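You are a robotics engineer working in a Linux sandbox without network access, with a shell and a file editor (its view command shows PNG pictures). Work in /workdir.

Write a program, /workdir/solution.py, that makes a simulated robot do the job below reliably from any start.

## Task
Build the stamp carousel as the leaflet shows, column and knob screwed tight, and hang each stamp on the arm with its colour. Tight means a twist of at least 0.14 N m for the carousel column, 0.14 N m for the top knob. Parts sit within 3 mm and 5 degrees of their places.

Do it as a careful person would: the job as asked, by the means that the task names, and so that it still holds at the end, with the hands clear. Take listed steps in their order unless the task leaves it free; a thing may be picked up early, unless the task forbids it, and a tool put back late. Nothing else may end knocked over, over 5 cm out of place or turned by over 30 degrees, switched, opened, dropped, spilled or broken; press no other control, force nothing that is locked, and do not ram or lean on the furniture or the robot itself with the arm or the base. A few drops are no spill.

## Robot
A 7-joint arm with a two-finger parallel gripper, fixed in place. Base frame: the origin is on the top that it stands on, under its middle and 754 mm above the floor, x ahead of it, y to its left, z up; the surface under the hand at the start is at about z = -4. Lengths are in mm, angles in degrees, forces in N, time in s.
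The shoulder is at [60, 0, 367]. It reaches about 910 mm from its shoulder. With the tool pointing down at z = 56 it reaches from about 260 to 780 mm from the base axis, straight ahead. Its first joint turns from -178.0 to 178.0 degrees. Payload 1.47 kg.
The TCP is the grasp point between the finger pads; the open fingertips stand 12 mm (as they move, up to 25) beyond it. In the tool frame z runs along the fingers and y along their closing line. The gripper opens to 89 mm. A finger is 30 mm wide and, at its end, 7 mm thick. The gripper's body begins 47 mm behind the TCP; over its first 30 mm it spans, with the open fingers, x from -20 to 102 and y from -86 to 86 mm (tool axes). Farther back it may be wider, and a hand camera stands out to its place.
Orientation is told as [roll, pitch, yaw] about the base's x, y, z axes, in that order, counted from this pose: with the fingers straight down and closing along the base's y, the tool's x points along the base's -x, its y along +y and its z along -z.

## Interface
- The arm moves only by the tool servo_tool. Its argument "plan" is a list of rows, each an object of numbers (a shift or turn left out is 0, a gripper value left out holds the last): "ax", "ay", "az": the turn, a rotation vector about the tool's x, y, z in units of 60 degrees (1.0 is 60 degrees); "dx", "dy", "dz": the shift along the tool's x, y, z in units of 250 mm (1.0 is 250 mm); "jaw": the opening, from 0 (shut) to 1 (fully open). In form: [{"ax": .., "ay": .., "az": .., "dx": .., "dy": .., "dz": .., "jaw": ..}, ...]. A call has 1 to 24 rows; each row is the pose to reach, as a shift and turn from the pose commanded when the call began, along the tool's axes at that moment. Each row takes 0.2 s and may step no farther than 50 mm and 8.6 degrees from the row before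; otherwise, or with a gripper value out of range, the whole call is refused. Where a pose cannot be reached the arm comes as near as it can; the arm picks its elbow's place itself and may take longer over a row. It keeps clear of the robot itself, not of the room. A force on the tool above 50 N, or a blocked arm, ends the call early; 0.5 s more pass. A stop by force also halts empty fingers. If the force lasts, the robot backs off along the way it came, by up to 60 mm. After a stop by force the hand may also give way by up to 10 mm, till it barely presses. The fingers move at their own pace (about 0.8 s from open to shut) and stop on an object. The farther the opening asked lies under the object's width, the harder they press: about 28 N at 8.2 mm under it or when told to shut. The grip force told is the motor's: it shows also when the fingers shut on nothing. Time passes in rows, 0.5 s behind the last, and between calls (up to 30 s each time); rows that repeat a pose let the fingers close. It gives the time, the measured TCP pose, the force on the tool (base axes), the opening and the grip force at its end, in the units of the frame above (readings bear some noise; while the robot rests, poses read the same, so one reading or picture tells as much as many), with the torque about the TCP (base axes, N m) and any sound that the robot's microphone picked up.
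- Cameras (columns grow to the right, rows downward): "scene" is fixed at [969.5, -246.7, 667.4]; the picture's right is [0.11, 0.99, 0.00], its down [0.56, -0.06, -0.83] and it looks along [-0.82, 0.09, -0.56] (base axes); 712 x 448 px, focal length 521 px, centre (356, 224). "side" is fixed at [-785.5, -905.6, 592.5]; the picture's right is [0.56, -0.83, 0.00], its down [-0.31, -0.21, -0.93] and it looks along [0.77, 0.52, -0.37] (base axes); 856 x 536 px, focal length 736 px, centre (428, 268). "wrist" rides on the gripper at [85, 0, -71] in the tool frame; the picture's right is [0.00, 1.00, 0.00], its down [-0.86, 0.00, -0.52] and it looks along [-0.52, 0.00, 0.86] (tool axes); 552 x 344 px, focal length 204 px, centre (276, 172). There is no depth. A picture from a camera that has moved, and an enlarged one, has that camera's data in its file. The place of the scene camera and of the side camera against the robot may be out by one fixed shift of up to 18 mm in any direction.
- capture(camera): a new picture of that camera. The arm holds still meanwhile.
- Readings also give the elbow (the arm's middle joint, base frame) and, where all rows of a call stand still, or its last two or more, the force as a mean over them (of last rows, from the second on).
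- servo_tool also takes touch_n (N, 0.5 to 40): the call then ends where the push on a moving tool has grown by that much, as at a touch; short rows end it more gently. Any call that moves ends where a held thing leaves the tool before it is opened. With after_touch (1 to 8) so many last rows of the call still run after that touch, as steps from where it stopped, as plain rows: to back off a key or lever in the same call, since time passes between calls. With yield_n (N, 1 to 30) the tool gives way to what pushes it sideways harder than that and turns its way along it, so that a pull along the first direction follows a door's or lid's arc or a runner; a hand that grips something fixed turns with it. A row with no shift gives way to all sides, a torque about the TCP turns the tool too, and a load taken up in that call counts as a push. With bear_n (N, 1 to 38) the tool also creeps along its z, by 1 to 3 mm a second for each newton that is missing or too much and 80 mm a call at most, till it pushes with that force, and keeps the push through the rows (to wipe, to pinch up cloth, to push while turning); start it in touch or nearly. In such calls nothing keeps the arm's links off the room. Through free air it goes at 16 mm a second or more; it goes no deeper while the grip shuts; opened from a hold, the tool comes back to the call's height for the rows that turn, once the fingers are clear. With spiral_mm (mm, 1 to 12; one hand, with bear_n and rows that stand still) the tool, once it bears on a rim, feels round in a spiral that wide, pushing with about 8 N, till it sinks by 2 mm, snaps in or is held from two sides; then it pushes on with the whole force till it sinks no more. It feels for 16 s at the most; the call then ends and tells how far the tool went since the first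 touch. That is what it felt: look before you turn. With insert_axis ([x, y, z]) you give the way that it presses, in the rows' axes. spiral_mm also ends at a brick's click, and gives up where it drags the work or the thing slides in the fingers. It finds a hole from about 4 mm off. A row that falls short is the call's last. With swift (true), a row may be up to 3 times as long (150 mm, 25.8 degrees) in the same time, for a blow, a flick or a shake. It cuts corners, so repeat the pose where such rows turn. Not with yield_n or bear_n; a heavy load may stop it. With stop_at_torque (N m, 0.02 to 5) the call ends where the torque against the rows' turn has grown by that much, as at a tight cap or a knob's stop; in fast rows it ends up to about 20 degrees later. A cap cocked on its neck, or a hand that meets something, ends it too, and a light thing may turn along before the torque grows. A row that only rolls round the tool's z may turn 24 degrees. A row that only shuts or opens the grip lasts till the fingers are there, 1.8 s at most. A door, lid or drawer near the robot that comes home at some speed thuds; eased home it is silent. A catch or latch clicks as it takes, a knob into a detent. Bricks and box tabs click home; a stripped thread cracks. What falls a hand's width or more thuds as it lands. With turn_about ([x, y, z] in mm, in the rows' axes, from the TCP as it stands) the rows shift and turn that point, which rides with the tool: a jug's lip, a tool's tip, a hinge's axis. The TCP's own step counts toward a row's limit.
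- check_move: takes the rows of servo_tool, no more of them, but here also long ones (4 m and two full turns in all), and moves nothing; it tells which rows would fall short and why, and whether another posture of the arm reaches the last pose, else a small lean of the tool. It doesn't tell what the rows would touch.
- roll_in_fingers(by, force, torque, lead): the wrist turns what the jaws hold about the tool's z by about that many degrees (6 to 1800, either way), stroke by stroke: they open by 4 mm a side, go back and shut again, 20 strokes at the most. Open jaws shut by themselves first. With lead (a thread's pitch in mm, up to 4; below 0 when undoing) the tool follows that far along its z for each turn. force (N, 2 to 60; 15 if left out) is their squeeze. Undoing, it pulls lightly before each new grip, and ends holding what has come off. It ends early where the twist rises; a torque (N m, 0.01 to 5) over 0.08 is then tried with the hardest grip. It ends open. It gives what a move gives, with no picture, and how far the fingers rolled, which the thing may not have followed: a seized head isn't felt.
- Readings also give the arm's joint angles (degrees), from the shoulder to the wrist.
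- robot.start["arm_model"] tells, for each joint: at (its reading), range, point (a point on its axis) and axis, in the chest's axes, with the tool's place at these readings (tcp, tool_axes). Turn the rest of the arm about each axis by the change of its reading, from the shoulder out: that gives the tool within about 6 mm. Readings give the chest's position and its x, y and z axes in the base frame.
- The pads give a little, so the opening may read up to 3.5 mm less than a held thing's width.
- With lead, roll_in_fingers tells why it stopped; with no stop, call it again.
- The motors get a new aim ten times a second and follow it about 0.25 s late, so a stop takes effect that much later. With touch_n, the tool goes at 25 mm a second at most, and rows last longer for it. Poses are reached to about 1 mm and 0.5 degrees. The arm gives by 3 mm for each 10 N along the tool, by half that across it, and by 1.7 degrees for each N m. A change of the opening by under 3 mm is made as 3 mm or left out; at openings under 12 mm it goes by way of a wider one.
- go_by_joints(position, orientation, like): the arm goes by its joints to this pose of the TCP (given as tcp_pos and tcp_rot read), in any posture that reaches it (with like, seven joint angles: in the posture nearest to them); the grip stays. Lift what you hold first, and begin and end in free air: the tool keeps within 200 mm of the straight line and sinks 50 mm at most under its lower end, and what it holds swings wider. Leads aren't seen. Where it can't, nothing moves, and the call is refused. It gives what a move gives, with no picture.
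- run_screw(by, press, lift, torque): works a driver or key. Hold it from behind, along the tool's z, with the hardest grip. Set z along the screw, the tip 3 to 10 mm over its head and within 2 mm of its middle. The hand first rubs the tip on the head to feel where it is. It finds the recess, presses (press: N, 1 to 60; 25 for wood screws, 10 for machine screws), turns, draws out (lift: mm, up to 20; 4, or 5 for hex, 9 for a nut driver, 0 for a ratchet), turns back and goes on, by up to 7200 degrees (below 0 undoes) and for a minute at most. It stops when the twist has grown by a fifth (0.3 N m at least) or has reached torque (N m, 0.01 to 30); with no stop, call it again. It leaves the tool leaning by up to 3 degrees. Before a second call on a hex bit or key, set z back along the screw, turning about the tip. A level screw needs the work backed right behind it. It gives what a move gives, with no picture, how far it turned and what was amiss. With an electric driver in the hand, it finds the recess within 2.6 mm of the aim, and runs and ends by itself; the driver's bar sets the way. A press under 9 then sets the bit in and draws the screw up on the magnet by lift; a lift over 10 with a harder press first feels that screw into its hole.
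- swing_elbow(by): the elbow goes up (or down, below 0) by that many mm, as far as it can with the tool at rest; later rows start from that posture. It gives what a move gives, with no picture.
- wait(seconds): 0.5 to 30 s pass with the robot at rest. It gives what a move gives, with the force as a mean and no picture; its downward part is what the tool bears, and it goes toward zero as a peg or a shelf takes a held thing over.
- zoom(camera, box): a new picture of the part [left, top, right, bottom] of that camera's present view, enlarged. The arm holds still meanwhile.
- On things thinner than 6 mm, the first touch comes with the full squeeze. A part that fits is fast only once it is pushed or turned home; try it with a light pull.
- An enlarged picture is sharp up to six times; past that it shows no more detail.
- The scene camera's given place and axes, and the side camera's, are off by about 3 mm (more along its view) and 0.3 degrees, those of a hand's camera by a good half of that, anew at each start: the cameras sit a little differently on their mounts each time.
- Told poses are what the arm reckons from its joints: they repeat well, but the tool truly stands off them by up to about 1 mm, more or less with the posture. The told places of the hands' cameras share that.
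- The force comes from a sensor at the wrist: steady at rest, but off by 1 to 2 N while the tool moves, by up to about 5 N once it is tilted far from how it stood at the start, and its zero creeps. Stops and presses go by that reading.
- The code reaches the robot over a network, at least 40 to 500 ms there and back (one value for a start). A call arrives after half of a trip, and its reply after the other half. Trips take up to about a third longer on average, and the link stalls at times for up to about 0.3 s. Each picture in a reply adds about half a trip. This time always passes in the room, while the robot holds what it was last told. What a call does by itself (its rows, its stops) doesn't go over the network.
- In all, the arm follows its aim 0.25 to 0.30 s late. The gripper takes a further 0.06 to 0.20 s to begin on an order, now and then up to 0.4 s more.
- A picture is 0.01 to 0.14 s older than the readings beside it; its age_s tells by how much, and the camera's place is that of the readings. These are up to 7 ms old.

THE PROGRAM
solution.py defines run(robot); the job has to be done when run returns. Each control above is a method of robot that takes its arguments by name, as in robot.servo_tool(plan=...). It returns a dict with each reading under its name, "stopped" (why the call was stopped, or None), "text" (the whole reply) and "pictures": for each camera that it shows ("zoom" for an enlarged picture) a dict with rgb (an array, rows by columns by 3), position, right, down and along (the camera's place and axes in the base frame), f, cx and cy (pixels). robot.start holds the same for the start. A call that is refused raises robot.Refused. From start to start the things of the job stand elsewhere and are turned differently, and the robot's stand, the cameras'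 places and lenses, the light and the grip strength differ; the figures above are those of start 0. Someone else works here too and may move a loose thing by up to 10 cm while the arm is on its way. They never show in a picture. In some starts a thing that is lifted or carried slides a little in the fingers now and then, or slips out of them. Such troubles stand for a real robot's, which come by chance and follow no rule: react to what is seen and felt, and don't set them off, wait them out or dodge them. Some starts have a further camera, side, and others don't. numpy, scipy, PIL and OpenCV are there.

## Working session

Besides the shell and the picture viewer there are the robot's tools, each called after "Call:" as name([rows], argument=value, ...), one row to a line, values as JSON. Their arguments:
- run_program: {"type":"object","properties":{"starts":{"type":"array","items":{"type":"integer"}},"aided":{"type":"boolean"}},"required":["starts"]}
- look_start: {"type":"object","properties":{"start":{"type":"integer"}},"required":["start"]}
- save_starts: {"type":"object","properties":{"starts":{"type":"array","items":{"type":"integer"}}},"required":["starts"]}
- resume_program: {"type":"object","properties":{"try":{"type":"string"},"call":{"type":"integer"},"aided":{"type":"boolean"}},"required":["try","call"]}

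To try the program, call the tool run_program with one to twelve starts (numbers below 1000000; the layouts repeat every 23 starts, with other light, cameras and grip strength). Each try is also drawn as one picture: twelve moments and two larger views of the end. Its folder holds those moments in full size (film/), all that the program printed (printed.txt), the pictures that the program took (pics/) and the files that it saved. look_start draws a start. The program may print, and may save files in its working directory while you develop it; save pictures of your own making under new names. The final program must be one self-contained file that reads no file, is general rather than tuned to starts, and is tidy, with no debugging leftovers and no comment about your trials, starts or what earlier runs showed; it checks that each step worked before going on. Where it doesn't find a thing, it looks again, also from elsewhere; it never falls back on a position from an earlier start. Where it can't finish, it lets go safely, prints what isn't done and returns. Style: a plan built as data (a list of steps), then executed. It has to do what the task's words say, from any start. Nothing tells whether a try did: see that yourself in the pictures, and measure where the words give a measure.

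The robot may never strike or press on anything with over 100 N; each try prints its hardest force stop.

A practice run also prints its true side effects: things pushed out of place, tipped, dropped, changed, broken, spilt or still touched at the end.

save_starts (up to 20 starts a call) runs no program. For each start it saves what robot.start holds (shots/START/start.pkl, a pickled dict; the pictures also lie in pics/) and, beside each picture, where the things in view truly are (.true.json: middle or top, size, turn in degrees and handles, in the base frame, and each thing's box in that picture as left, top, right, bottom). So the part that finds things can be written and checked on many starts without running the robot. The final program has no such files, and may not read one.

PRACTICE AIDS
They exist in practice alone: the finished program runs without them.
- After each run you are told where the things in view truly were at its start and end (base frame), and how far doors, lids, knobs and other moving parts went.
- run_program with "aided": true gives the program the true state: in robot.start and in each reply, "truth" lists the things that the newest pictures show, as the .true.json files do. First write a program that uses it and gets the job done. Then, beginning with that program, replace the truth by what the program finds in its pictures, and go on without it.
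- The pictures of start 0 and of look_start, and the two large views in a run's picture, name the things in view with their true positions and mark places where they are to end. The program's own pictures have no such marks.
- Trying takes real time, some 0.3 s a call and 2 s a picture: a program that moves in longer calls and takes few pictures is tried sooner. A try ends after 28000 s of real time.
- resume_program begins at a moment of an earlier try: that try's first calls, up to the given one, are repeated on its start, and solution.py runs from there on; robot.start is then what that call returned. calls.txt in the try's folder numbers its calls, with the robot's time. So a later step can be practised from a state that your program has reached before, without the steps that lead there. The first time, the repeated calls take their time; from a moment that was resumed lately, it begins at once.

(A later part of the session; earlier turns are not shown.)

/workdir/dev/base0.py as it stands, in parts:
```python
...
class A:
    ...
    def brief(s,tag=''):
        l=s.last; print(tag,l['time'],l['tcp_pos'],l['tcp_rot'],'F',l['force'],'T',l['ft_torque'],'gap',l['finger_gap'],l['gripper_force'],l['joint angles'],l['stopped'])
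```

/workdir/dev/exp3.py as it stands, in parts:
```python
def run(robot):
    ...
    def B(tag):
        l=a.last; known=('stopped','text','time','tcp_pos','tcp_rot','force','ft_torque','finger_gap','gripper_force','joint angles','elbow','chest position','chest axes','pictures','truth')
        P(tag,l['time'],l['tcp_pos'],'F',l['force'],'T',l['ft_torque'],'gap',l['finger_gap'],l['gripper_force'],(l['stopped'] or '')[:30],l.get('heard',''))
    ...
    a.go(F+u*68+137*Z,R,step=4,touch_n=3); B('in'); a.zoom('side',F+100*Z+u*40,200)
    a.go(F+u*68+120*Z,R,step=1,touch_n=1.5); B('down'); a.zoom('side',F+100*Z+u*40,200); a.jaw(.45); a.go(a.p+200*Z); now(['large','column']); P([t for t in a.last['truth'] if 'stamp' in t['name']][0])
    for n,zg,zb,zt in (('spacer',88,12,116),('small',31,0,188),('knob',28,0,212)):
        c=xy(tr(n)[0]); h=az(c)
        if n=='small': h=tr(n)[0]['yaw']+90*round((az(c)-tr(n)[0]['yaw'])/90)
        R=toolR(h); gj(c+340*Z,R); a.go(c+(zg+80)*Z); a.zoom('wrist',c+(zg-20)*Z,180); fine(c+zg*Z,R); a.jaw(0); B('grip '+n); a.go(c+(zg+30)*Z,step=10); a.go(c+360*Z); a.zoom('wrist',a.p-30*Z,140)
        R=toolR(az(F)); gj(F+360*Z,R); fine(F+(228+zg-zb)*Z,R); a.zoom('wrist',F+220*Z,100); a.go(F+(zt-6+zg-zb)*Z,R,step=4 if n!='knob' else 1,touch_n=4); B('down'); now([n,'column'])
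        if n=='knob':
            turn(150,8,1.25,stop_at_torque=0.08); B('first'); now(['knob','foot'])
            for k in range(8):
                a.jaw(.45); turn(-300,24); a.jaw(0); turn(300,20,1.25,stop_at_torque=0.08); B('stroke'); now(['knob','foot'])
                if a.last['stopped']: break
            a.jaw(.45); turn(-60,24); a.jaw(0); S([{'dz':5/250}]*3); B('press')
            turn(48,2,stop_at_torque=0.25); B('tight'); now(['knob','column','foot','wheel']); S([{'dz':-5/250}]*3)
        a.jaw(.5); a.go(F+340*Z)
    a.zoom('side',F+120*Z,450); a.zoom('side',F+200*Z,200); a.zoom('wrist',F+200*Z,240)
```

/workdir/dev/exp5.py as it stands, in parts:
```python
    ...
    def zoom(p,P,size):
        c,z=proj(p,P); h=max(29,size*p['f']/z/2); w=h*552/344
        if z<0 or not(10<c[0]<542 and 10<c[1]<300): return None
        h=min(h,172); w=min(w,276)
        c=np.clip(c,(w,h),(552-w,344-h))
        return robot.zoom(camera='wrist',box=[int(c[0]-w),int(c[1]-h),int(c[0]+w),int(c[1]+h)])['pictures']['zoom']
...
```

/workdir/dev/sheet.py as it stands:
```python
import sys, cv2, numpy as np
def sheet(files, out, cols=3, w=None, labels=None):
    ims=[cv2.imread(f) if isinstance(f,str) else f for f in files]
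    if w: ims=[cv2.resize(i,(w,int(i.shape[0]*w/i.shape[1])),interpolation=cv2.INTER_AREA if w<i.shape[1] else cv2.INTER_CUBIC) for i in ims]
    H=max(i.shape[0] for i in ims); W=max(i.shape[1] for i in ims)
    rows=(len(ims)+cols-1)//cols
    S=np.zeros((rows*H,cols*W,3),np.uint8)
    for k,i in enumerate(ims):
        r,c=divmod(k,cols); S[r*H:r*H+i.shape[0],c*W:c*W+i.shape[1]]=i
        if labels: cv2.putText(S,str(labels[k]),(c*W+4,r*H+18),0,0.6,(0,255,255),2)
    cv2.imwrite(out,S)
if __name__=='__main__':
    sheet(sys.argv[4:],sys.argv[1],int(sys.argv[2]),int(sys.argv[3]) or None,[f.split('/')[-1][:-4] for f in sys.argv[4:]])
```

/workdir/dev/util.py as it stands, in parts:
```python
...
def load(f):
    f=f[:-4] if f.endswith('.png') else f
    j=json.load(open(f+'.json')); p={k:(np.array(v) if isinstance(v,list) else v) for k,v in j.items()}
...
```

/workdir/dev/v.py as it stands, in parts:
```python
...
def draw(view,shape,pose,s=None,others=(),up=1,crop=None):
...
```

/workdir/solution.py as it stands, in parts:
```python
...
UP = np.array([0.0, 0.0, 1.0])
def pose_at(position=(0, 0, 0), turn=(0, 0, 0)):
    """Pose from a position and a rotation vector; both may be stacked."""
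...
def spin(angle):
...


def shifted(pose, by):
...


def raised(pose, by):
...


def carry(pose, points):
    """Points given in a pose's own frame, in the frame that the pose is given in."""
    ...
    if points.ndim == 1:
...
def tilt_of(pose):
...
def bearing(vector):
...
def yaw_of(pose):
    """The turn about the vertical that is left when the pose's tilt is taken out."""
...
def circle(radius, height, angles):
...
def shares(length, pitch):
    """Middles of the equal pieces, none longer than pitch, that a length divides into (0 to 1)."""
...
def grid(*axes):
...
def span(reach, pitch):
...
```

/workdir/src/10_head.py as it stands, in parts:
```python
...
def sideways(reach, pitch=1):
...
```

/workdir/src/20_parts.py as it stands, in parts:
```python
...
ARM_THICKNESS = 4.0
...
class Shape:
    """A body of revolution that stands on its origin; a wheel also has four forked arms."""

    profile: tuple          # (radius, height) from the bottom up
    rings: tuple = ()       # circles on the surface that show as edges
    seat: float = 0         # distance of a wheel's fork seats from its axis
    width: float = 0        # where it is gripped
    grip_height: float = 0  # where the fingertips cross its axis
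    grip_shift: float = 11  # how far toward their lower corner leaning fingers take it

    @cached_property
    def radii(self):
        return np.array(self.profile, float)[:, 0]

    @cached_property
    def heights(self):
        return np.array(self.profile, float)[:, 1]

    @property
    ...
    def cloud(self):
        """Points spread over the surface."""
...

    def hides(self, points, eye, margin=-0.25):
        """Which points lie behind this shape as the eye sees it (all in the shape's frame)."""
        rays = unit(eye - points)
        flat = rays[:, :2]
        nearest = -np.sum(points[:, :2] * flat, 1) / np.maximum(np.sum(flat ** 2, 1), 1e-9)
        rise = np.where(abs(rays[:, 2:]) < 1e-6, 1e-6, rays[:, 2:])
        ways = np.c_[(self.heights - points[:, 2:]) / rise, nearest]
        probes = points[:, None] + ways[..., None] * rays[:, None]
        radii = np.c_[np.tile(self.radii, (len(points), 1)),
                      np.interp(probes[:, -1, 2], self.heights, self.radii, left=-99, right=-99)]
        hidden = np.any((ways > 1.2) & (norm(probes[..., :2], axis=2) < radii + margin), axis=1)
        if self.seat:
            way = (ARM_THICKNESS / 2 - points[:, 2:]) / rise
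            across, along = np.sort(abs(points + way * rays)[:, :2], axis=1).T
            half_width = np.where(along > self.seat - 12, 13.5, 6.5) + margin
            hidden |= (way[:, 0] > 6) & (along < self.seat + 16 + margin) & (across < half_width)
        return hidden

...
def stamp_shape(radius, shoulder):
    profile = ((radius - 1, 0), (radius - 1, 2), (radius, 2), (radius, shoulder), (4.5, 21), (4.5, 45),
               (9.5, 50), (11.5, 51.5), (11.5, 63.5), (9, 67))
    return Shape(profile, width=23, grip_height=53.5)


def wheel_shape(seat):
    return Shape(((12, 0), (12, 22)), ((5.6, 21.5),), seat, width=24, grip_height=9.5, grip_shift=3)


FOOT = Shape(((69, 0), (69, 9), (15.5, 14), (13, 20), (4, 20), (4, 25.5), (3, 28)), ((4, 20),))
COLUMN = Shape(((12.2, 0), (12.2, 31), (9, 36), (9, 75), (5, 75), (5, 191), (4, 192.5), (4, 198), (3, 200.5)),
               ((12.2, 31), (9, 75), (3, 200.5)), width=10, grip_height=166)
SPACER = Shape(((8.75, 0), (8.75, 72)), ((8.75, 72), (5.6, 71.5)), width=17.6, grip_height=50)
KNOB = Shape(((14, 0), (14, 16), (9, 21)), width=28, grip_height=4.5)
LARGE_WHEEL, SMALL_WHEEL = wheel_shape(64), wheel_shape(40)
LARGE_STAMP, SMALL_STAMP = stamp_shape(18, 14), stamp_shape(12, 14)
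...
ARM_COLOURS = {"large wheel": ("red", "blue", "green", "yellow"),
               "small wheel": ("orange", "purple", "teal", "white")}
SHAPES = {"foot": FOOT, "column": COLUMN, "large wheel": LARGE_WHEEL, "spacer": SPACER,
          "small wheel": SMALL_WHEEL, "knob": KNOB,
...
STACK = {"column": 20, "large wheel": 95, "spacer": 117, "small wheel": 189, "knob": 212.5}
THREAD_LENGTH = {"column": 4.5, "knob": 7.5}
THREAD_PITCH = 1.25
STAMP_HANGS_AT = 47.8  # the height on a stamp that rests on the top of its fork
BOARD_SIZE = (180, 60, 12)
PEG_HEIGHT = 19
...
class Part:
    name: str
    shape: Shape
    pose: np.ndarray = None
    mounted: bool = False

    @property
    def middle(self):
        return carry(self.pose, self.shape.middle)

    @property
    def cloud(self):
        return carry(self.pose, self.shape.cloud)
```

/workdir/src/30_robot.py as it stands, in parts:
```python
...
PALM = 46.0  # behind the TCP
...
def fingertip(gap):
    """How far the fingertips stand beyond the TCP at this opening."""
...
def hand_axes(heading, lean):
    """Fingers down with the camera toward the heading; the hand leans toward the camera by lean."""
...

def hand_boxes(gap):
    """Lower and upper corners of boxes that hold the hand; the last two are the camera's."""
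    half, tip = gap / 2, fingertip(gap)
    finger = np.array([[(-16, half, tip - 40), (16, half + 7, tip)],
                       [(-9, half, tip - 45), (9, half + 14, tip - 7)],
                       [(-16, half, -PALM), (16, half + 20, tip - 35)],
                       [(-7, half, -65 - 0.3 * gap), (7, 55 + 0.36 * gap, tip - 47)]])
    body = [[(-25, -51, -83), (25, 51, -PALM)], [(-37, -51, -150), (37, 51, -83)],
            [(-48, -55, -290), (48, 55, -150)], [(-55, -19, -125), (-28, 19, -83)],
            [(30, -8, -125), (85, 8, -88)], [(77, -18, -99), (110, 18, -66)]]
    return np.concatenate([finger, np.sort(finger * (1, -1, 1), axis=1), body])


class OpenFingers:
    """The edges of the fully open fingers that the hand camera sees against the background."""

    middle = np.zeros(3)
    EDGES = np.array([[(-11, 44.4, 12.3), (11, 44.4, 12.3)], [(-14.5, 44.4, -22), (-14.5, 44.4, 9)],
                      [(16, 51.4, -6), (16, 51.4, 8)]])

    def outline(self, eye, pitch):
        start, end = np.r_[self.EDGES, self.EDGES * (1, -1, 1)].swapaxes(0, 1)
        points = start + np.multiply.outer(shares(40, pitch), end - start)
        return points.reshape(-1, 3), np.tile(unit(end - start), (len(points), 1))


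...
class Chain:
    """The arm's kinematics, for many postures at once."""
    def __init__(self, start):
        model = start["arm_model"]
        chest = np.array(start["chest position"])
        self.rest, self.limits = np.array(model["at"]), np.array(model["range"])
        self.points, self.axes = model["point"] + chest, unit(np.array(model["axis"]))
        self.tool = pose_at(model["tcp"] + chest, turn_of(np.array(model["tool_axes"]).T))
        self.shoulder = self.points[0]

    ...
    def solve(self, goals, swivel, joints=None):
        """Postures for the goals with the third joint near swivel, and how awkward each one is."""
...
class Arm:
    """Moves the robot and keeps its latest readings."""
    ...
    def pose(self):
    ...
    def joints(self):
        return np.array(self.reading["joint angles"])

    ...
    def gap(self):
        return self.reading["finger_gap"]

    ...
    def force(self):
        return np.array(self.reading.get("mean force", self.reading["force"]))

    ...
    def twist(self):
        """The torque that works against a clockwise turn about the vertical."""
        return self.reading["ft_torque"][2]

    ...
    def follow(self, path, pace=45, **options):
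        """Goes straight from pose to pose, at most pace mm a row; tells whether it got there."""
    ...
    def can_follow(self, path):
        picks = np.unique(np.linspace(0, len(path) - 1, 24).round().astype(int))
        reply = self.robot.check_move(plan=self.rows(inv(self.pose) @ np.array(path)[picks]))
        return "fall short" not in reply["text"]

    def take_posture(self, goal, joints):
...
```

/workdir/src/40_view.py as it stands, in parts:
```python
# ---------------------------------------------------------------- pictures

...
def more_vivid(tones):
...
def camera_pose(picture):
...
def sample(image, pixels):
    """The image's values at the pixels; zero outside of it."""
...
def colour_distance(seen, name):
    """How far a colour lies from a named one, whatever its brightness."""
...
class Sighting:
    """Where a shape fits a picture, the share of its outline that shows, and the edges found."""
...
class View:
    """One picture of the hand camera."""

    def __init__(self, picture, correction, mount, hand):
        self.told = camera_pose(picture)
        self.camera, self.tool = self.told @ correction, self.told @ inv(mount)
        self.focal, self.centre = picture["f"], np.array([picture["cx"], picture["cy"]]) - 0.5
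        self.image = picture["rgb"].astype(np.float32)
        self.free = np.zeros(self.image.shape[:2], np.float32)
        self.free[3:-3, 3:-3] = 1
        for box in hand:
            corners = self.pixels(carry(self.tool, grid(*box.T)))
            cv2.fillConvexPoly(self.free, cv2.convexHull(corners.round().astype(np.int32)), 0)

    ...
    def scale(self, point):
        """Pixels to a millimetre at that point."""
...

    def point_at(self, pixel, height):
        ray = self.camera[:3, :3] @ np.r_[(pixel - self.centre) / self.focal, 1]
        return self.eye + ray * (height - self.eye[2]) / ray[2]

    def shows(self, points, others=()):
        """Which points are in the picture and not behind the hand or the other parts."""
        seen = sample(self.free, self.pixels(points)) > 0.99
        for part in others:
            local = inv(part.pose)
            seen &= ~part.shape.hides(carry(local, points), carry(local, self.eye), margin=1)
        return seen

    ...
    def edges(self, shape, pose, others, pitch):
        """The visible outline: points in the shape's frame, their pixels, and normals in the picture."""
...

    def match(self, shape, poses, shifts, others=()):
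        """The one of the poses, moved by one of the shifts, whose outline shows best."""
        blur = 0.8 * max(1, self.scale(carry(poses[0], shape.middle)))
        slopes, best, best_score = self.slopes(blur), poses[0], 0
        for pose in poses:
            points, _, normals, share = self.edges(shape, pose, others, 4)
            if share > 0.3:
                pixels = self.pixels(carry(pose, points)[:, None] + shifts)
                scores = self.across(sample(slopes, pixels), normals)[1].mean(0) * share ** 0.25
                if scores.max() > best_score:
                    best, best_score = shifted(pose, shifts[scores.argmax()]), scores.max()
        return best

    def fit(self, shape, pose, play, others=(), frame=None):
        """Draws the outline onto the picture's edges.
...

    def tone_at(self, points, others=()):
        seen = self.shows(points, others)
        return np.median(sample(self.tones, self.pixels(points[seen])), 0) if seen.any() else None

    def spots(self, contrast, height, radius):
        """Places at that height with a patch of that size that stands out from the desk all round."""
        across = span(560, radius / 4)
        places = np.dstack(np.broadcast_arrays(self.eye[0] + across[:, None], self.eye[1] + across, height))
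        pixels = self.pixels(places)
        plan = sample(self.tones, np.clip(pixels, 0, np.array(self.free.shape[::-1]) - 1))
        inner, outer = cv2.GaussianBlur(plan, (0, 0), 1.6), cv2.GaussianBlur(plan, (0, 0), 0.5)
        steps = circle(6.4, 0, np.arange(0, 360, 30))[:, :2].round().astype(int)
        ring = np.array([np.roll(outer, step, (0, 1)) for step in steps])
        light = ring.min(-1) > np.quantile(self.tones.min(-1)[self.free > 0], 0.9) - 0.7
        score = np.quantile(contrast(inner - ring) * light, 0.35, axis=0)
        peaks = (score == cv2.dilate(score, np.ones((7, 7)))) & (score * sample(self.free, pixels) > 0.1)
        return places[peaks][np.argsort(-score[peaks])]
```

```bash
cd /workdir && python - <<'E'
p='src/20_parts.py'; s=open(p).read()
s=s.replace("grip_height=9.5, grip_shift=3","grip_height=10.5, grip_shift=3")
s=s.replace('''    grip_shift: float = 11  # how far toward their lower corner leaning fingers take it
''','''    grip_shift: float = 11  # how far toward their lower corner leaning fingers take it
    tilts: tuple = ()       # at which it comes to rest when it does not stand
''')
s=s.replace("width=23, grip_height=53.5)","width=23, grip_height=53.5, tilts=(90 + 1.15 * (radius - 11.5),))")
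s=s.replace("width=10, grip_height=166)","width=10, grip_height=166, tilts=(92.6,))")
s=s.replace("width=17.6, grip_height=50)","width=17.6, grip_height=50, tilts=(90,))")
s=s.replace("width=28, grip_height=4.5)","width=28, grip_height=4.5, tilts=(22, 36, 90, 180))")
s=s.replace('''    def hides(self, points, eye, margin=-0.25):''','''    def stances(self, tilts):
        """Poses in which it rests at these tilts, turned every way, with its middle over the origin."""
        turns = np.arange(0, 90, 3) if self.seat else 360 * shares(np.pi * self.height, 4)
        poses = np.concatenate([spin(turns if self.seat or tilt % 180 else [0]) @ pose_at(turn=(0, tilt, 0))
                                for tilt in tilts]) @ pose_at(-self.middle)
        return shifted(poses, np.outer(-carry(poses, self.cloud)[..., 2].min(1), UP))

    def hides(self, points, eye, margin=-0.25):''')
a=s.index('SHAPES = {'); b=s.index('STACK =')
s=s[:a]+'''FORKS = {f"{colour} stamp": (wheel, 90 * k)
         for wheel, colours in ARM_COLOURS.items() for k, colour in enumerate(colours)}
SHAPES = {"foot": FOOT, "column": COLUMN, "large wheel": LARGE_WHEEL, "spacer": SPACER,
          "small wheel": SMALL_WHEEL, "knob": KNOB,
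          **{name: LARGE_STAMP if wheel == "large wheel" else SMALL_STAMP for name, (wheel, _) in FORKS.items()}}
'''+s[b:]
s=s.replace('''THREAD_LENGTH''','''COLUMN_TOP = STACK["column"] + COLUMN.height
THREAD_LENGTH''',1)
s=s.replace('''    pose: np.ndarray = None
    mounted: bool = False
''','''    pose: np.ndarray = None  # where it was last seen
    quality: float = 0       # how well it showed; zero while it is missing
    mounted: bool = False
''')
open(p,'w').write(s)

p='src/40_view.py'; s=open(p).read()
s=s.replace('''    def __init__(self, picture, correction, mount, hand):
        self.told = camera_pose(picture)
        self.camera, self.tool = self.told @ correction, self.told @ inv(mount)
''','''    def __init__(self, picture, tool, mount, hand):
        self.tool, self.camera = tool, tool @ mount
''')
s=s.replace('''    def match(self, shape, poses, shifts, others=()):
        """The one of the poses, moved by one of the shifts, whose outline shows best."""
        blur = 0.8 * max(1, self.scale(carry(poses[0], shape.middle)))
''','''    def match(self, shape, poses, shifts, others=(), pitch=1):
        """The one of the poses, moved by one of the shifts, whose outline shows best."""
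        blur = 0.8 * max(1, pitch * self.scale(carry(poses[0], shape.middle)))
''')
a=s.index('    def point_at('); b=s.index('    def shows(')
s=s[:a]+s[b:]
a=s.index('    def tone_at('); b=s.index('    def spots(')
s=s[:a]+'''    def tones_at(self, points, others=()):
        return sample(self.tones, self.pixels(points))[self.shows(points, others)]

    @cached_property
    def desk_tone(self):
        tones = self.tones[self.free > 0]
        return np.median(tones[tones.min(1) >= np.quantile(tones.min(1), 0.6)], 0)

'''+s[b:]
s=s.rstrip('\n')+'''


class Camera:
    """Takes the hand camera's pictures."""

    def __init__(self, arm):
        self.arm, self.first = arm, arm.reading["pictures"]["wrist"]
        self.told_mount = self.mount = inv(arm.pose) @ camera_pose(self.first)

    def preview(self):
        """The geometry of the picture that would be taken now."""
        return View(self.first, self.arm.pose, self.mount, finger_boxes(self.arm.gap))

    def view(self, points=None, masked=True):
        """A new picture, enlarged round the points if they are given."""
        if points is None:
            picture = self.arm.robot.capture(camera="wrist")["pictures"]["wrist"]
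        else:
            size, pixels = np.array(self.first["rgb"].shape[1::-1]), self.preview().pixels(points.reshape(-1, 3))
            low, high = np.clip([pixels.min(0) - 8, pixels.max(0) + 8], 0, size)
            half = size * max(np.max((high - low) / size), 1 / 6) / 2
            middle = np.clip((low + high) / 2, half, size - half)
            box = np.r_[middle - half, middle + half].round().astype(int).tolist()
            picture = self.arm.robot.zoom(camera="wrist", box=box)["pictures"]["zoom"]
        hand = finger_boxes(self.arm.gap) if masked else ()
        return View(picture, camera_pose(picture) @ inv(self.told_mount), self.mount, hand)

    def calibrate(self):
        """Finds how the camera sits on its mount from the fully open fingers; tells whether they showed."""
        fingers = OpenFingers()
        view = self.view(carry(self.arm.pose, grid((-18, 20), (-56, 56), (-24, 16))), masked=False)
        poses = view.tool @ pose_at(np.outer(span(6, 2), UP))
        rough = view.match(fingers, poses, sideways(6) @ view.tool[:3, :3].T)
        sighting = view.fit(fingers, rough, np.array([3, 3, 3, 0.1, 0.1, 0.1]), frame=view.camera)
        if sighting.quality > 0.65:
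            self.mount = inv(sighting.pose) @ view.camera
        return sighting.quality > 0.65


'''
open(p,'w').write(s)

p='src/30_robot.py'; s=open(p).read()
a=s.index('def hand_boxes'); b=s.index('class OpenFingers')
s=s[:a]+'''def finger_boxes(gap):
    """Lower and upper corners of boxes that hold the fingers and the palm."""
    half, tip = gap / 2, fingertip(gap)
    finger = np.array([[(-16, half, tip - 40), (16, half + 7, tip)],
                       [(-9, half, tip - 45), (9, half + 14, tip - 7)],
                       [(-16, half, -PALM), (16, half + 20, tip - 35)],
                       [(-7, half, -65 - 0.3 * gap), (7, 55 + 0.36 * gap, tip - 47)]])
    return np.concatenate([finger, np.sort(finger * (1, -1, 1), axis=1), [[(-25, -51, -83), (25, 51, -PALM)]]])


def hand_boxes(gap):
    """The same for the whole hand with its camera and the wrist."""
    return np.concatenate([finger_boxes(gap),
                           [[(-37, -51, -150), (37, 51, -83)], [(-48, -55, -290), (48, 55, -150)],
                            [(-55, -19, -125), (-28, 19, -83)], [(30, -8, -125), (85, 8, -88)],
                            [(77, -18, -99), (110, 18, -66)]]])


'''+s[b:]
open(p,'w').write(s)
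E
cat > src/50_scene.py <<'E'
# ---------------------------------------------------------------- finding the parts

# How far a fit may move a part along and about x, y and z.
STANDING = np.array([3, 3, 0.5, 0.25, 0.25, 3])
UPRIGHT = np.array([3, 3, 4, 0.25, 0.25, 3])
ANY_WAY = np.array([3, 3, 2, 4, 4, 4])
ON_COLUMN = np.array([3, 3, 0.5, 1.5, 1.5, 3])
IN_FINGERS = np.array([2, 0.4, 2, 0.5, 3, 3])

FOUND, SURE, STILL_THERE = 0.66, 0.78, 0.5  # shares of an outline that have to show


@dataclass(frozen=True)
class Sign:
    """A kind of patch in a wide picture, and the shapes that may stand within reach of it."""

    contrast: object
    height: float
    radius: float
    reach: float
    shapes: tuple
    floors: tuple = (0,)


SIGNS = (Sign(darker, 10, 60, 50, (FOOT,)),
         Sign(warmer, 12, 45, 130, (COLUMN,), (BOARD_SIZE[2], 0)),
         Sign(warmer, 12, 45, 110, (SPACER,), (BOARD_SIZE[2], 0)),
         Sign(more_vivid, 35, 18, 36, (LARGE_STAMP, SMALL_STAMP)),
         Sign(darker, 14, 18, 18, (LARGE_WHEEL, SMALL_WHEEL, KNOB), (0, BOARD_SIZE[2])))


class Scene:
    """What is known of the parts' places, and the looking that keeps it true."""

    def __init__(self, camera):
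        self.camera = camera
        self.parts = {name: Part(name, shape) for name, shape in SHAPES.items()}
        self.foot = self.parts["foot"]
        self.yaws = {}  # of the wheels on the column
        self.board = np.zeros((0, 3))

    @property
    def level(self):
        """The height of the desk."""
        return -4.0 if self.foot.pose is None else self.foot.pose[2, 3]

    def known(self, but=None):
        return [part for part in self.parts.values() if part.quality and part is not but]

    def place_of(self, name):
        """Where a part belongs on the carousel as it stands."""
        if name in STACK:
            return raised(self.foot.pose, STACK[name]) @ spin(self.yaws.get(name, 0))
        wheel, angle = FORKS[name]
        return self.place_of(wheel) @ spin(angle) @ pose_at((SHAPES[wheel].seat, 0, ARM_THICKNESS - STAMP_HANGS_AT))

    def move_carousel(self, position):
        self.foot.pose = pose_at(position)
        for part in self.parts.values():
            if part.mounted:
                part.pose = self.place_of(part.name)

    def note_board(self):
        """The spacer's peg is in the middle of the board, and the column's lies along it."""
        spacer, column = self.parts["spacer"].middle, self.parts["column"].middle
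        length, width, height = BOARD_SIZE
        board = pose_at((*spacer[:2], self.level), bearing(column - spacer) * UP)
        self.board = carry(board, np.r_[grid(span(length / 2, 7.5), span(width / 2, 7.5), [height]),
                                        grid(span(60, 60), [0], height + np.linspace(0, PEG_HEIGHT, 3))])

    def in_view(self, part):
        return self.camera.preview().edges(part.shape, part.pose, self.known(part), 4)[3] > 0.65

    def sight(self, part, play, reach=8):
        """Looks at a part where it is thought to be."""
        view, others = self.camera.view(part.cloud[:, None] + sideways(reach, reach)), self.known(part)
        poses = part.pose @ spin(span(45, 3) if part.shape.seat else [0])
        pitch = 1 + reach // 60
        rough = view.match(part.shape, poses, sideways(reach, pitch), others, pitch)
        sighting = view.fit(part.shape, rough, play, others)
        if part.shape.seat:
            sighting.pose = sighting.pose @ spin(self.colour_turn(view, part.name, sighting.pose, others) or 0)
        return sighting

    @staticmethod
    def colour_turn(view, name, pose, others):
        """The turn that puts a wheel's x axis on its first colour; None if its strips don't tell."""
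        shape, colours = SHAPES[name], ARM_COLOURS[name]
        strip, others = grid(np.linspace(16, shape.seat - 16, 6), (-2, 0, 2), [4.5]), [Part(name, shape, pose), *others]
        tones = [view.tones_at(carry(pose @ spin(90 * k), strip), others) for k in range(4)]
        seen = {k: np.median(tone, 0) - view.desk_tone for k, tone in enumerate(tones) if len(tone) > 5}
        misfits = np.array([sum(colour_distance(tone, colours[(k - first) % 4]) for k, tone in seen.items())
                            for first in range(4)])
        return 90 * misfits.argmin() if np.diff(np.sort(misfits))[0] > 1 else None

    @staticmethod
    def stamp_name(view, shape, pose, others):
        head = shape.cloud[shape.cloud[:, 2] > 51] * (0.8, 0.8, 1)
        tones = view.tones_at(carry(pose, head), others) - view.desk_tone
        if len(tones) < len(head) / 2:
            return None
        tone = np.median(tones[more_vivid(tones) >= np.median(more_vivid(tones))], 0)
        return min((name for name in FORKS if SHAPES[name] is shape),
                   key=lambda name: colour_distance(tone, name.split()[0]))

    def glance(self, thorough=False):
        """Looks for the missing parts among the patches of one wide picture."""
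        wide = self.camera.view()
        for sign in SIGNS:
            looks = 0
            for spot in wide.spots(sign.contrast, self.level + sign.height, sign.radius):
                missing = sum(part.shape in sign.shapes and not part.quality for part in self.parts.values())
                if not missing or looks > (6 if thorough else 2):
                    break
                taken = sign.radius < 30 and any(
                    norm(wide.pixels(part.cloud) - wide.pixels(spot), axis=1).min() < 9 * wide.scale(spot)
                    for part in self.known())
                if not taken and norm((spot - wide.eye)[:2]) < (560 if thorough else 450):
                    looks += not self.examine(sign, spot - sign.height * UP, thorough)

    def examine(self, sign, spot, thorough):
        """Tries the sign's shapes on an enlarged picture of the spot; tells whether one was there."""
        width = sign.reach + max(shape.radius for shape in sign.shapes) + 20 * thorough
        view = self.camera.view(spot + grid((-width, width), (-width, width), (0, sign.shapes[0].height)))
        pitch, others = 1 + sign.reach // 60, self.known()
        shifts = sideways(sign.reach, pitch)
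        for part in others:
            shifts = shifts[norm((spot + shifts - part.middle)[:, :2], axis=1) > 21]
        trials = [(shape, (0,), floor) for floor in sign.floors for shape in sign.shapes if not (floor and shape.seat)]
        trials += [(shape, shape.tilts, 0) for shape in sign.shapes if shape.tilts and thorough]
        best, best_shape = Sighting(None), None
        for shape, tilts, floor in trials if len(shifts) else ():
            if best.quality > SURE and any(tilts):
                break
            rough = view.match(shape, shifted(shape.stances(tilts), spot + floor * UP), shifts, others, pitch)
            sighting = view.fit(shape, rough, ANY_WAY if any(tilts) else UPRIGHT, others)
            if sighting.quality > best.quality and view.edges(shape, sighting.pose, others, 4)[3] > 0.6:
                best, best_shape = sighting, shape
        return best.quality > FOUND and self.enter(view, best_shape, best, others)

    def enter(self, view, shape, sighting, others):
        name, turn = next(name for name in SHAPES if SHAPES[name] is shape), 0
        if name in FORKS:
            name = self.stamp_name(view, shape, sighting.pose, others)
        elif shape.seat:
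            turn = self.colour_turn(view, name, sighting.pose, others)
        part = self.parts.get(name)
        if part is None or turn is None or part.mounted or part.quality > sighting.quality:
            return False
        part.pose, part.quality = sighting.pose @ spin(turn), sighting.quality
        return True


E
cat > dev/hooks.py <<'E'
import time as _t, pickle as _pk
_L=open('log.txt','w'); _T0=_t.time(); _S={}
np.set_printoptions(precision=2,suppress=True,linewidth=200)
def P(*a): print('%4.0f'%(_t.time()-_T0),*a,file=_L,flush=True)
def _nm(sh): return {LARGE_STAMP:'Lstamp',SMALL_STAMP:'Sstamp'}.get(sh) or next((k for k,v in SHAPES.items() if v is sh),'fingers')
def _ps(p): return '%s tilt %.1f yaw %.1f'%(p[:3,3],tilt_of(p),yaw_of(p))
def _wrap(cls,name,after=None,before=None):
    f=cls.__dict__[name]; st=isinstance(f,staticmethod); f=getattr(cls,name)
    def g(*a,**k):
        if before: before(*a,**k)
        r=f(*a,**k)
        if after: after(r,*a,**k)
        return r
    setattr(cls,name,staticmethod(g) if st else g)
_N=[0]; _FITS=[]
class _Rob:
    def __init__(s,r): s._r=r; s.start=r.start; s.Refused=r.Refused
    def __getattr__(s,n):
        f=getattr(s._r,n)
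        def g(**k):
            _N[0]+=1
            try: r=f(**k)
            except s._r.Refused as e: P('  #%d'%_N[0],n,'REFUSED',str(e)[:150],{a:np.round(b).tolist() for a,b in k.items() if a not in('plan','camera')}); raise
            if n=='check_move':
                if 'fall short' in r['text']: P('  #%d'%_N[0],'check',r['text'][:300].replace('\n',' '))
            elif 'tcp_pos' in r:
                P('  #%d'%_N[0],n[:5],'t',r['time'],r['tcp_pos'],'F',r.get('mean force',r['force']),'Tz',r['ft_torque'][2],'gap',r['finger_gap'],np.round(r['joint angles']).astype(int).tolist(),
                  {a:b for a,b in k.items() if a in('touch_n','stop_at_torque','bear_n')} or '',('STOP '+r['stopped'][:140]) if r['stopped'] else '',{a:r[a] for a in r if a not in('stopped','text','time','tcp_pos','tcp_rot','force','ft_torque','finger_gap','gripper_force','joint angles','elbow','chest position','chest axes','pictures','truth','mean force')} or '')
            return r
        return g
def _fit(r,v,shape,pose,play,others=(),frame=None):
    P('    fit #%d'%_N[0],_nm(shape),'q %.2f'%r.quality,_ps(r.pose))
    _FITS.append((_N[0],_nm(shape),v.tool,inv(v.tool)@v.camera,_S['arm'].gap,pose,play,[(o.name,o.pose) for o in others],frame,r.pose,r.quality,_S.get('tag')))
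_wrap(View,'fit',_fit)
_wrap(Arm,'__init__',lambda r,a,rob:_S.__setitem__('arm',a))
_wrap(Scene,'examine',before=lambda s,sign,spot,th:P('   examine',_nm(sign.shapes[0]),spot.round()))
_wrap(Scene,'enter',lambda r,s,v,sh,sg,o:P('   ENTER',r,[p.name for p in s.parts.values() if p.quality==sg.quality]))
_run=run
def run(robot):
    try: _run(_Rob(robot))
    except Exception:
        import traceback; P(traceback.format_exc()); raise
    finally: _pk.dump(_FITS,open('fits.pkl','wb')); P('END cpu',_t.process_time())
E
cat > dev/exp7.py <<'E'
def run(robot):
    arm=Arm(robot); ch=Chain(robot.start); cam=Camera(arm); sc=Scene(cam)
    P('cal',cam.calibrate(),(cam.mount-cam.told_mount)[:3,3])
    arm.follow([raised(arm.pose,420-arm.pose[2,3])])
    for th,azs in ((False,(-105,-70,-35,0,35,70)),(True,(87,52,17,-17,-52,-87,-122))):
      for az in azs:
        if len(sc.known())==14: break
        T=shifted(hand_axes(az,-20),ch.shoulder*(1,1,0)+circle(420,440,az))
        arm.take_posture(T,ch.solve(T[None],0)[0][0]); sc.glance(th)
    for p in sc.parts.values(): P('RESULT',p.name,'%.2f'%p.quality,_ps(p.pose) if p.quality else None)
    _pk.dump({p.name:(p.pose,p.quality) for p in sc.parts.values()},open('found.pkl','wb'))
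E
cat src/*.py dev/exp7.py dev/hooks.py > solution.py; python -c "
import os; os.chdir('/tmp'); exec(open('/workdir/solution.py').read()); print(len(KNOB.stances(KNOB.tilts)),len(COLUMN.stances(COLUMN.tilts)),LARGE_STAMP.stances(LARGE_STAMP.tilts)[0], FOOT.stances((0,)))"
```

```text
52 158 [[ -0.13  -0.06   0.99 -33.16]
 [ -0.01   1.     0.06  -1.97]
 [ -0.99   0.    -0.13  19.15]
 [  0.     0.     0.     1.  ]] [[[1. 0. 0. 0.]
  [0. 1. 0. 0.]
  [0. 0. 1. 0.]
  [0. 0. 0. 1.]]]
```

Call:
run_program(starts=[0,11])

```text
start 0: the program ran to its end; ended at 69 s after 64 calls; force stops 0; side effects: none; picture: runs/013_start0/film.png
truly, at the start (base frame, mm): carousel foot middle [224.0, -161.0, 10.0], turned -98.0 degrees; spacer tube middle [260.0, 200.0, 44.0], turned -95.0 degrees; round stamp middle [124.0, -357.0, 30.0], turned -137.0 degrees; round stamp middle [133.0, -474.0, 30.0], turned 133.0 degrees; round stamp middle [238.0, -593.0, 30.0], turned 47.0 degrees; round stamp middle [283.0, -504.0, 30.0], turned -113.0 degrees; large wheel middle [262.0, 36.0, 7.0], turned -75.0 degrees; round stamp middle [33.0, -534.0, 30.0], turned -173.0 degrees; round stamp middle [361.0, -194.0, 30.0], turned 158.0 degrees; round stamp middle [170.0, -625.0, 30.0], turned 112.0 degrees; round stamp middle [340.0, -238.0, 30.0], turned -110.0 degrees; small wheel middle [315.0, -386.0, 7.0], turned -90.0 degrees; carousel column middle [200.0, 206.0, 109.0], turned -95.0 degrees; top knob middle [304.0, 281.0, 7.0], turned -103.0 degrees; neighbouring cable flap middle [486.0, -438.0, 36.0], turned to 89.4 degrees (shut 0.0, open 105.0)
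truly, at the end (base frame, mm): carousel foot middle [224.0, -161.0, 10.0], turned -98.0 degrees; spacer tube middle [260.0, 200.0, 44.0], turned -95.0 degrees; round stamp middle [124.0, -357.0, 30.0], turned -137.0 degrees; round stamp middle [133.0, -474.0, 30.0], turned 133.0 degrees; round stamp middle [238.0, -593.0, 30.0], turned 47.0 degrees; round stamp middle [283.0, -504.0, 30.0], turned -113.0 degrees; large wheel middle [262.0, 36.0, 7.0], turned -75.0 degrees; round stamp middle [33.0, -534.0, 30.0], turned -173.0 degrees; round stamp middle [361.0, -194.0, 30.0], turned 158.0 degrees; round stamp middle [170.0, -625.0, 30.0], turned 112.0 degrees; round stamp middle [340.0, -238.0, 30.0], turned -110.0 degrees; small wheel middle [315.0, -386.0, 7.0], turned -90.0 degrees; carousel column middle [200.0, 206.0, 109.0], turned -95.0 degrees; top knob middle [304.0, 281.0, 7.0], turned -103.0 degrees
truly, parts that move: neighbouring cable flap turns from 0 (shut) to 105 (open) degrees: 89.4 at the start, 89.4 to 89.4 on the way, 89.4 at the end

start 11: the program ran to its end; ended at 148 s after 82 calls; force stops 0; side effects: none; picture: runs/013_start11/film.png
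truly, at the start (base frame, mm): carousel foot middle [203.0, -202.0, 4.0], turned -99.0 degrees; spacer tube middle [301.0, 171.0, 38.0], turned -95.0 degrees; round stamp middle [336.0, -199.0, 24.0], turned 151.0 degrees; round stamp middle [158.0, -544.0, 24.0], turned 29.0 degrees; round stamp middle [147.0, -349.0, 24.0], turned -52.0 degrees; round stamp middle [134.0, -634.0, 24.0], turned -118.0 degrees; large wheel middle [244.0, -1.0, 1.0], turned 148.0 degrees; round stamp middle [88.0, -558.0, 24.0], turned -151.0 degrees; round stamp middle [217.0, -621.0, 24.0], turned 166.0 degrees; round stamp middle [256.0, -532.0, 24.0], turned -80.0 degrees; round stamp middle [165.0, -409.0, 24.0], turned 82.0 degrees; small wheel middle [304.0, -428.0, 1.0], turned -101.0 degrees; carousel column middle [241.0, 175.0, 102.0], turned -95.0 degrees; top knob middle [288.0, 214.0, 7.0], turned 100.0 degrees; leaflet middle [522.0, -11.0, 123.0], turned -99.0 degrees; neighbouring cable flap middle [509.0, -494.0, 29.0], turned to 100.0 degrees (shut 0.0, open 105.0)
truly, at the end (base frame, mm): carousel foot middle [203.0, -202.0, 4.0], turned -99.0 degrees; spacer tube middle [301.0, 171.0, 38.0], turned -95.0 degrees; round stamp middle [336.0, -199.0, 24.0], turned 151.0 degrees; round stamp middle [158.0, -544.0, 24.0], turned 29.0 degrees; round stamp middle [147.0, -349.0, 24.0], turned -52.0 degrees; round stamp middle [134.0, -634.0, 24.0], turned -118.0 degrees; large wheel middle [244.0, -1.0, 1.0], turned 148.0 degrees; round stamp middle [88.0, -558.0, 24.0], turned -151.0 degrees; round stamp middle [217.0, -621.0, 24.0], turned 166.0 degrees; round stamp middle [256.0, -532.0, 24.0], turned -80.0 degrees; round stamp middle [165.0, -409.0, 24.0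], turned 82.0 degrees; small wheel middle [304.0, -428.0, 1.0], turned -101.0 degrees; carousel column middle [241.0, 175.0, 102.0], turned -95.0 degrees; top knob middle [288.0, 214.0, 7.0], turned 100.0 degrees; leaflet middle [522.0, -11.0, 123.0], turned -99.0 degrees
truly, parts that move: neighbouring cable flap turns from 0 (shut) to 105 (open) degrees: 100 at the start, 100 to 100 on the way, 100 at the end
```

```bash
cd /workdir && grep -E "cal|RESULT|END" runs/013_start0/log.txt runs/013_start11/log.txt -h; grep -E "examine|ENTER" runs/013_start0/log.txt | tr '\n' ' ' | sed 's/  */ /g' | cut -c1-3000
```

```text
   0 cal True [ 1.1   0.37 -0.77]
  80 RESULT foot 0.89 [ 225.11 -159.27   -4.81] tilt 0.1 yaw 0.0
  80 RESULT column 0.73 [194.05 205.31  -0.25] tilt 0.2 yaw -0.0
  80 RESULT large wheel 0.96 [260.04  38.53  -6.65] tilt 0.2 yaw -74.9
  80 RESULT spacer 0.73 [258.69 200.88   6.55] tilt 0.1 yaw -0.0
  80 RESULT small wheel 0.90 [ 317.55 -384.82   -9.43] tilt 0.0 yaw -89.9
  80 RESULT knob 1.00 [302.82 279.78  -9.45] tilt 0.0 yaw 0.0
  80 RESULT red stamp 0.78 [ 124.51 -355.2    -9.11] tilt 0.1 yaw 0.0
  80 RESULT blue stamp 0.83 [ 134.18 -473.67   -9.45] tilt 0.1 yaw -0.0
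  80 RESULT green stamp 0.89 [ 237.31 -592.46   -5.95] tilt 0.1 yaw 0.0
  80 RESULT yellow stamp 0.83 [ 283.04 -503.41   -7.16] tilt 0.0 yaw 0.0
  80 RESULT orange stamp 0.78 [  33.   -532.99   -9.31] tilt 0.0 yaw 0.0
  80 RESULT purple stamp 0.80 [ 358.22 -191.81   -9.76] tilt 0.1 yaw 0.0
  80 RESULT teal stamp 0.88 [ 168.98 -624.24   -6.54] tilt 0.1 yaw 0.0
  80 RESULT white stamp 0.82 [ 338.66 -237.69   -4.42] tilt 0.1 yaw 0.0
  80 END cpu 41.960590052
   1 cal True [-1.72  1.17  2.06]
 155 RESULT foot 0.89 [ 203.43 -206.17   -8.14] tilt 0.1 yaw 3.5
 155 RESULT column 0.85 [238.18 180.59  -9.07] tilt 0.1 yaw 0.0
 155 RESULT large wheel 0.95 [246.9   -2.14 -13.4 ] tilt 0.3 yaw 148.2
 155 RESULT spacer 0.74 [300.64 174.93  -8.74] tilt 0.0 yaw 0.0
 155 RESULT small wheel 0.88 [ 306.11 -429.68  -11.68] tilt 0.0 yaw -101.1
 155 RESULT knob 0.70 [ 83.48 217.01  -0.42] tilt 37.3 yaw 179.5
 155 RESULT red stamp 0.85 [ 339.56 -199.87  -13.92] tilt 0.1 yaw 0.4
 155 RESULT blue stamp 0.87 [ 159.78 -546.91  -13.68] tilt 0.1 yaw 0.0
 155 RESULT green stamp 0.83 [ 147.68 -351.58  -12.4 ] tilt 0.1 yaw 0.1
 155 RESULT yellow stamp 0.87 [ 135.13 -638.13  -13.74] tilt 0.2 yaw 0.0
 155 RESULT orange stamp 0.87 [  88.87 -561.3   -14.57] tilt 0.1 yaw 0.1
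 155 RESULT purple stamp 0.86 [ 217.07 -624.02  -11.25] tilt 0.1 yaw 0.0
 155 RESULT teal stamp 0.83 [ 256.2  -535.14  -11.29] tilt 0.1 yaw 0.0
 155 RESULT white stamp 0.89 [ 164.41 -412.44   -9.28] tilt 0.1 yaw 0.0
 155 END cpu 82.253992009
 3 examine foot [ 207. -175. -4.] 4 ENTER True ['foot'] 4 examine column [ 309. -505. -5.] 4 examine column [ 129. -359. -5.] 5 examine column [ 39. -539. -5.] 5 examine spacer [ 309. -505. -5.] 6 examine spacer [ 129. -359. -5.] 7 examine spacer [ 39. -539. -5.] 7 examine Lstamp [ 297. -505. -5.] 8 ENTER True ['yellow stamp'] 8 examine Lstamp [ 32. -532. -5.] 9 ENTER True ['orange stamp'] 9 examine Lstamp [ 126. -356. -5.] 9 ENTER True ['red stamp'] 9 examine Lstamp [ 144. -473. -5.] 10 ENTER True ['blue stamp'] 10 examine Lstamp [ 176. -631. -5.] 10 ENTER True ['teal stamp'] 10 examine Lstamp [ 225. -590. -5.] 11 ENTER True ['green stamp'] 11 examine Lstamp [ 293. -410. -5.] 11 examine Lstamp [ 293. -374. -5.] 12 examine large wheel [ 315. -388. -5.] 14 ENTER True ['small wheel'] 14 examine large wheel [ 306. -424. -5.] 17 examine large wheel [167. -77. -5.] 19 examine large wheel [ 270. -388. -5.] 24 examine column [ 279. -504. -5.] 25 examine column [ 20. -538. -5.] 25 examine column [ 121. -358. -5.] 26 examine spacer [ 279. -504. -5.] 27 examine spacer [ 20. -538. -5.] 27 examine spacer [ 121. -358. -5.] 28 examine Lstamp [ 335. -250. -5.] 28 ENTER True ['white stamp'] 28 examine Lstamp [268. -21. -5.] 29 examine large wheel [115. -79. -5.] 31 examine large wheel [ 542. -228. -5.] 34 examine large wheel [277. -25. -5.] 38 examine column [ 270. -521. -5.] 39 examine spacer [ 270. -521. -5.] 39 examine Lstamp [243. 10. -5.] 40 examine Lstamp [301. 28. -5.] 40 examine Lstamp [ 355. -188. -5.] 41 ENTER True ['purple stamp'] 41 examine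 large wheel [265. 33. -5.] 43 ENTER True ['large wheel'] 43 examine large wheel [409. 1. -5.] 46 examine large wheel [ 90. -102. -5.] 49 examine large wheel [279. -26. -5.] 54 examine column [311. 180. -5.] 55 examine spacer [311. 180. -5.] 55 examine large wheel [558. 360. -5.] 58 examine large wheel [536. 275. -5.] 61 examine large wheel [549. 320. -5.] 66 examine column [316. 194. -5.] 67 ENTER True ['column'] 67 examine spacer [316. 194. -5.] 67 ENTER True ['spacer'] 67 examine large wheel [595. 223. -5.] 70 examine large wheel [582. 115. -5.] 73 examine large wheel [ 73. 196. -5.] 78 examine large wheel [299. 281. -5.] 80 ENTER True ['knob'] 
```

```bash
cd /workdir && grep -E "examine large|fit.*knob|go_by" runs/013_start11/log.txt | sed 's/  */ /g' | cut -c1-70 | tail -60; cat > dev/show.py <<'E'
"""show.py run N[:k] ... : overlay the fits made on picture N"""
from v import *
from util import load
def views(run):
    for f in pickle.load(open(run+'/fits.pkl','rb')): yield f
SH={'Lstamp':LARGE_STAMP,'Sstamp':SMALL_STAMP,'fingers':OpenFingers(),**SHAPES}
def view_of(run,f):
    pic=load(glob.glob(f'{run}/pics/{f[0]:03d}_*.png')[0]); return View(pic,f[2],f[3],finger_boxes(f[4]) if f[1]!='fingers' else ())
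def others_of(f): return [Part(n,SHAPES[n],p) for n,p in f[7]]
if __name__=='__main__':
    ims=[];lab=[]
    for a in sys.argv[1:]:
        if 'start' in a: run='/workdir/runs/'+a; F=list(views(run)); continue
        n,_,k=a.partition(':'); c=[f for f in F if f[0]==int(n)]
        if not c: ims.append(cv2.imread(glob.glob(f'{run}/pics/{int(n):03d}_*.png')[0])); lab.append(n); continue
        f=c[int(k)] if k else max(c,key=lambda f:f[10])
        v=view_of(run,f); v.image=255*(v.image/255)**.75
        ims.append(cv2.resize(draw(v,SH[f[1]],f[9],None,others_of(f),up=2),None,fx=.5,fy=.5,interpolation=cv2.INTER_AREA)); lab.append(f'{n} {f[1]} {f[10]:.2f}')
    sheet(ims,'/workdir/dev/a.png',min(3,len(ims)),None,lab)
E
```

```text
 105 fit #64 knob q 0.23 [-335.42 222.6 2.59] tilt 0.0 yaw -0.0
 105 fit #64 knob q 0.40 [-347.52 190.89 0.2 ] tilt 34.6 yaw 10.4
 105 examine large wheel [139. 177. -8.]
 108 fit #65 knob q 0.33 [133.08 164.58 -7.78] tilt 0.0 yaw -0.0
 108 fit #65 knob q 0.33 [131.8 170.91 3.87] tilt 0.0 yaw -0.0
 108 fit #65 knob q 0.46 [144.82 169.74 5.34] tilt 86.7 yaw -174.6
 108 examine large wheel [139. -57. -8.]
 112 fit #66 knob q 0.31 [133.64 -67.29 -9.41] tilt 0.0 yaw -0.0
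 112 fit #66 knob q 0.30 [132.42 -54.9 1.73] tilt 0.0 yaw -0.0
 112 fit #66 knob q 0.44 [146.86 -74.6 4.89] tilt 95.6 yaw 179.5
 112 examine large wheel [-226. 361. -8.]
 115 fit #67 knob q 0.33 [-213.95 356.45 -8.82] tilt 0.0 yaw 0.0
 115 fit #67 knob q 0.35 [-207. 358.81 3.1 ] tilt 0.0 yaw 0.0
 115 fit #67 knob q 0.42 [-213.54 348.31 -3.22] tilt 23.2 yaw 137.0
 115 examine large wheel [269. 217. -8.]
 118 fit #68 knob q 0.56 [283.34 215.91 -7.78] tilt 0.0 yaw -0.0
 118 fit #68 knob q 0.49 [279.34 221.98 4.09] tilt 0.0 yaw -0.0
 118 fit #68 knob q 0.58 [284.62 213.48 0.08] tilt 37.8 yaw 116.1
 120 #69 go_by t 118.2 [319.2, 330.2, 440.4] F [0.1, 0.0, 0.0] Tz 0.0 
 121 examine large wheel [669. -45. -8.]
 123 fit #71 knob q 0.28 [663.57 -40.27 -7.91] tilt 0.0 yaw 0.0
 123 fit #71 knob q 0.28 [656.5 -30.37 4.16] tilt 0.0 yaw 0.0
 124 fit #71 knob q 0.35 [660.37 -41.04 -0.25] tilt 35.8 yaw 95.3
 124 examine large wheel [ 516. -158. -8.]
 127 fit #72 knob q 0.28 [ 511.46 -168.58 -6.37] tilt 0.0 yaw -0.0
 127 fit #72 knob q 0.31 [ 508.13 -156.38 4.92] tilt 0.0 yaw -0.0
 127 fit #72 knob q 0.39 [ 503.42 -162.11 5.27] tilt 93.5 yaw 11.0
 127 examine large wheel [494. 67. -8.]
 130 fit #73 knob q 0.47 [491.19 69.46 -9.17] tilt 0.0 yaw -0.0
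 130 fit #73 knob q 0.40 [486.06 79.58 3.97] tilt 0.0 yaw -0.0
 130 fit #73 knob q 0.52 [491.45 74.3 -3.54] tilt 21.9 yaw -137.7
 130 examine large wheel [453. 103. -8.]
 133 fit #74 knob q 0.45 [464.07 101.96 -9.42] tilt 0.0 yaw 0.0
 133 fit #74 knob q 0.42 [461.18 107.84 2.91] tilt 0.0 yaw 0.0
 134 fit #74 knob q 0.55 [463.67 104.5 -0.74] tilt 35.5 yaw 95.3
 134 examine large wheel [ 606. -104. -8.]
 137 fit #75 knob q 0.41 [605.44 -98.86 -8.75] tilt 0.0 yaw 0.0
 137 fit #75 knob q 0.38 [600.42 -88.75 4.96] tilt 0.0 yaw -0.0
 137 fit #75 knob q 0.55 [607.18 -99.21 -0.43] tilt 34.2 yaw 137.3
 137 examine large wheel [102. 189. -8.]
 140 fit #76 knob q 0.22 [ 90.83 180.79 -8.22] tilt 0.0 yaw -0.0
 140 fit #76 knob q 0.22 [ 96.46 185.02 3.92] tilt 0.0 yaw 0.0
 140 fit #76 knob q 0.43 [ 95.79 194.61 5.34] tilt 89.9 yaw -93.8
 140 examine large wheel [651. 85. -8.]
 143 fit #77 knob q 0.35 [670.05 70. -6.62] tilt 0.0 yaw -0.0
 143 fit #77 knob q 0.33 [662.66 76.67 5.32] tilt 0.0 yaw -0.0
 144 fit #77 knob q 0.45 [640.44 93.68 -0.7 ] tilt 36.5 yaw 137.6
 145 #78 go_by t 140.9 [461.1, 124.1, 439.9] F [0.2, -0.3, 0.1] Tz 0.0
 146 examine large wheel [577. 91. -8.]
 149 fit #80 knob q 0.50 [574.75 82.12 -7.93] tilt 0.0 yaw -0.0
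 149 fit #80 knob q 0.50 [573.49 83.82 3.99] tilt 0.0 yaw -0.0
 149 fit #80 knob q 0.45 [570.48 86.33 -0.36] tilt 34.8 yaw -32.2
 149 examine large wheel [590. 181. -8.]
 152 fit #81 knob q 0.50 [592.7 188.66 -8.45] tilt 0.0 yaw -0.0
 152 fit #81 knob q 0.50 [590.82 187.07 3.6 ] tilt 0.0 yaw -0.0
 152 fit #81 knob q 0.52 [588.32 183.06 -0.19] tilt 36.4 yaw 52.6
 152 examine large wheel [ 82. 221. -8.]
 155 fit #82 knob q 0.37 [ 67.88 219.43 -8.14] tilt 0.0 yaw -0.0
 155 fit #82 knob q 0.37 [ 77.67 217.36 4.18] tilt 0.0 yaw -0.0
 155 fit #82 knob q 0.70 [ 83.48 217.01 -0.42] tilt 37.3 yaw 179.5
```

```bash
cd /workdir && grep -E "fit.*knob.*\[2[78]" runs/013_start11/log.txt; cd dev; python show.py 013_start11 68 82 70 79 59 50
```

```text
 118     fit #68 knob q 0.56 [283.34 215.91  -7.78] tilt 0.0 yaw -0.0
 118     fit #68 knob q 0.49 [279.34 221.98   4.09] tilt 0.0 yaw -0.0
 118     fit #68 knob q 0.58 [284.62 213.48   0.08] tilt 37.8 yaw 116.1Traceback (most recent call last):
  File "/workdir/dev/show.py", line 17, in <module>
    v=view_of(run,f); v.image=255*(v.image/255)**.75
  File "/workdir/dev/show.py", line 8, in view_of
    pic=load(glob.glob(f'{run}/pics/{f[0]:03d}_*.png')[0]); return View(pic,f[2],f[3],finger_boxes(f[4]) if f[1]!='fingers' else ())
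             ~~~~~~~~~~~~~~~~~~~~~~~~~~~~~~~~~~~~~~~~~^^^
IndexError: list index out of range
```

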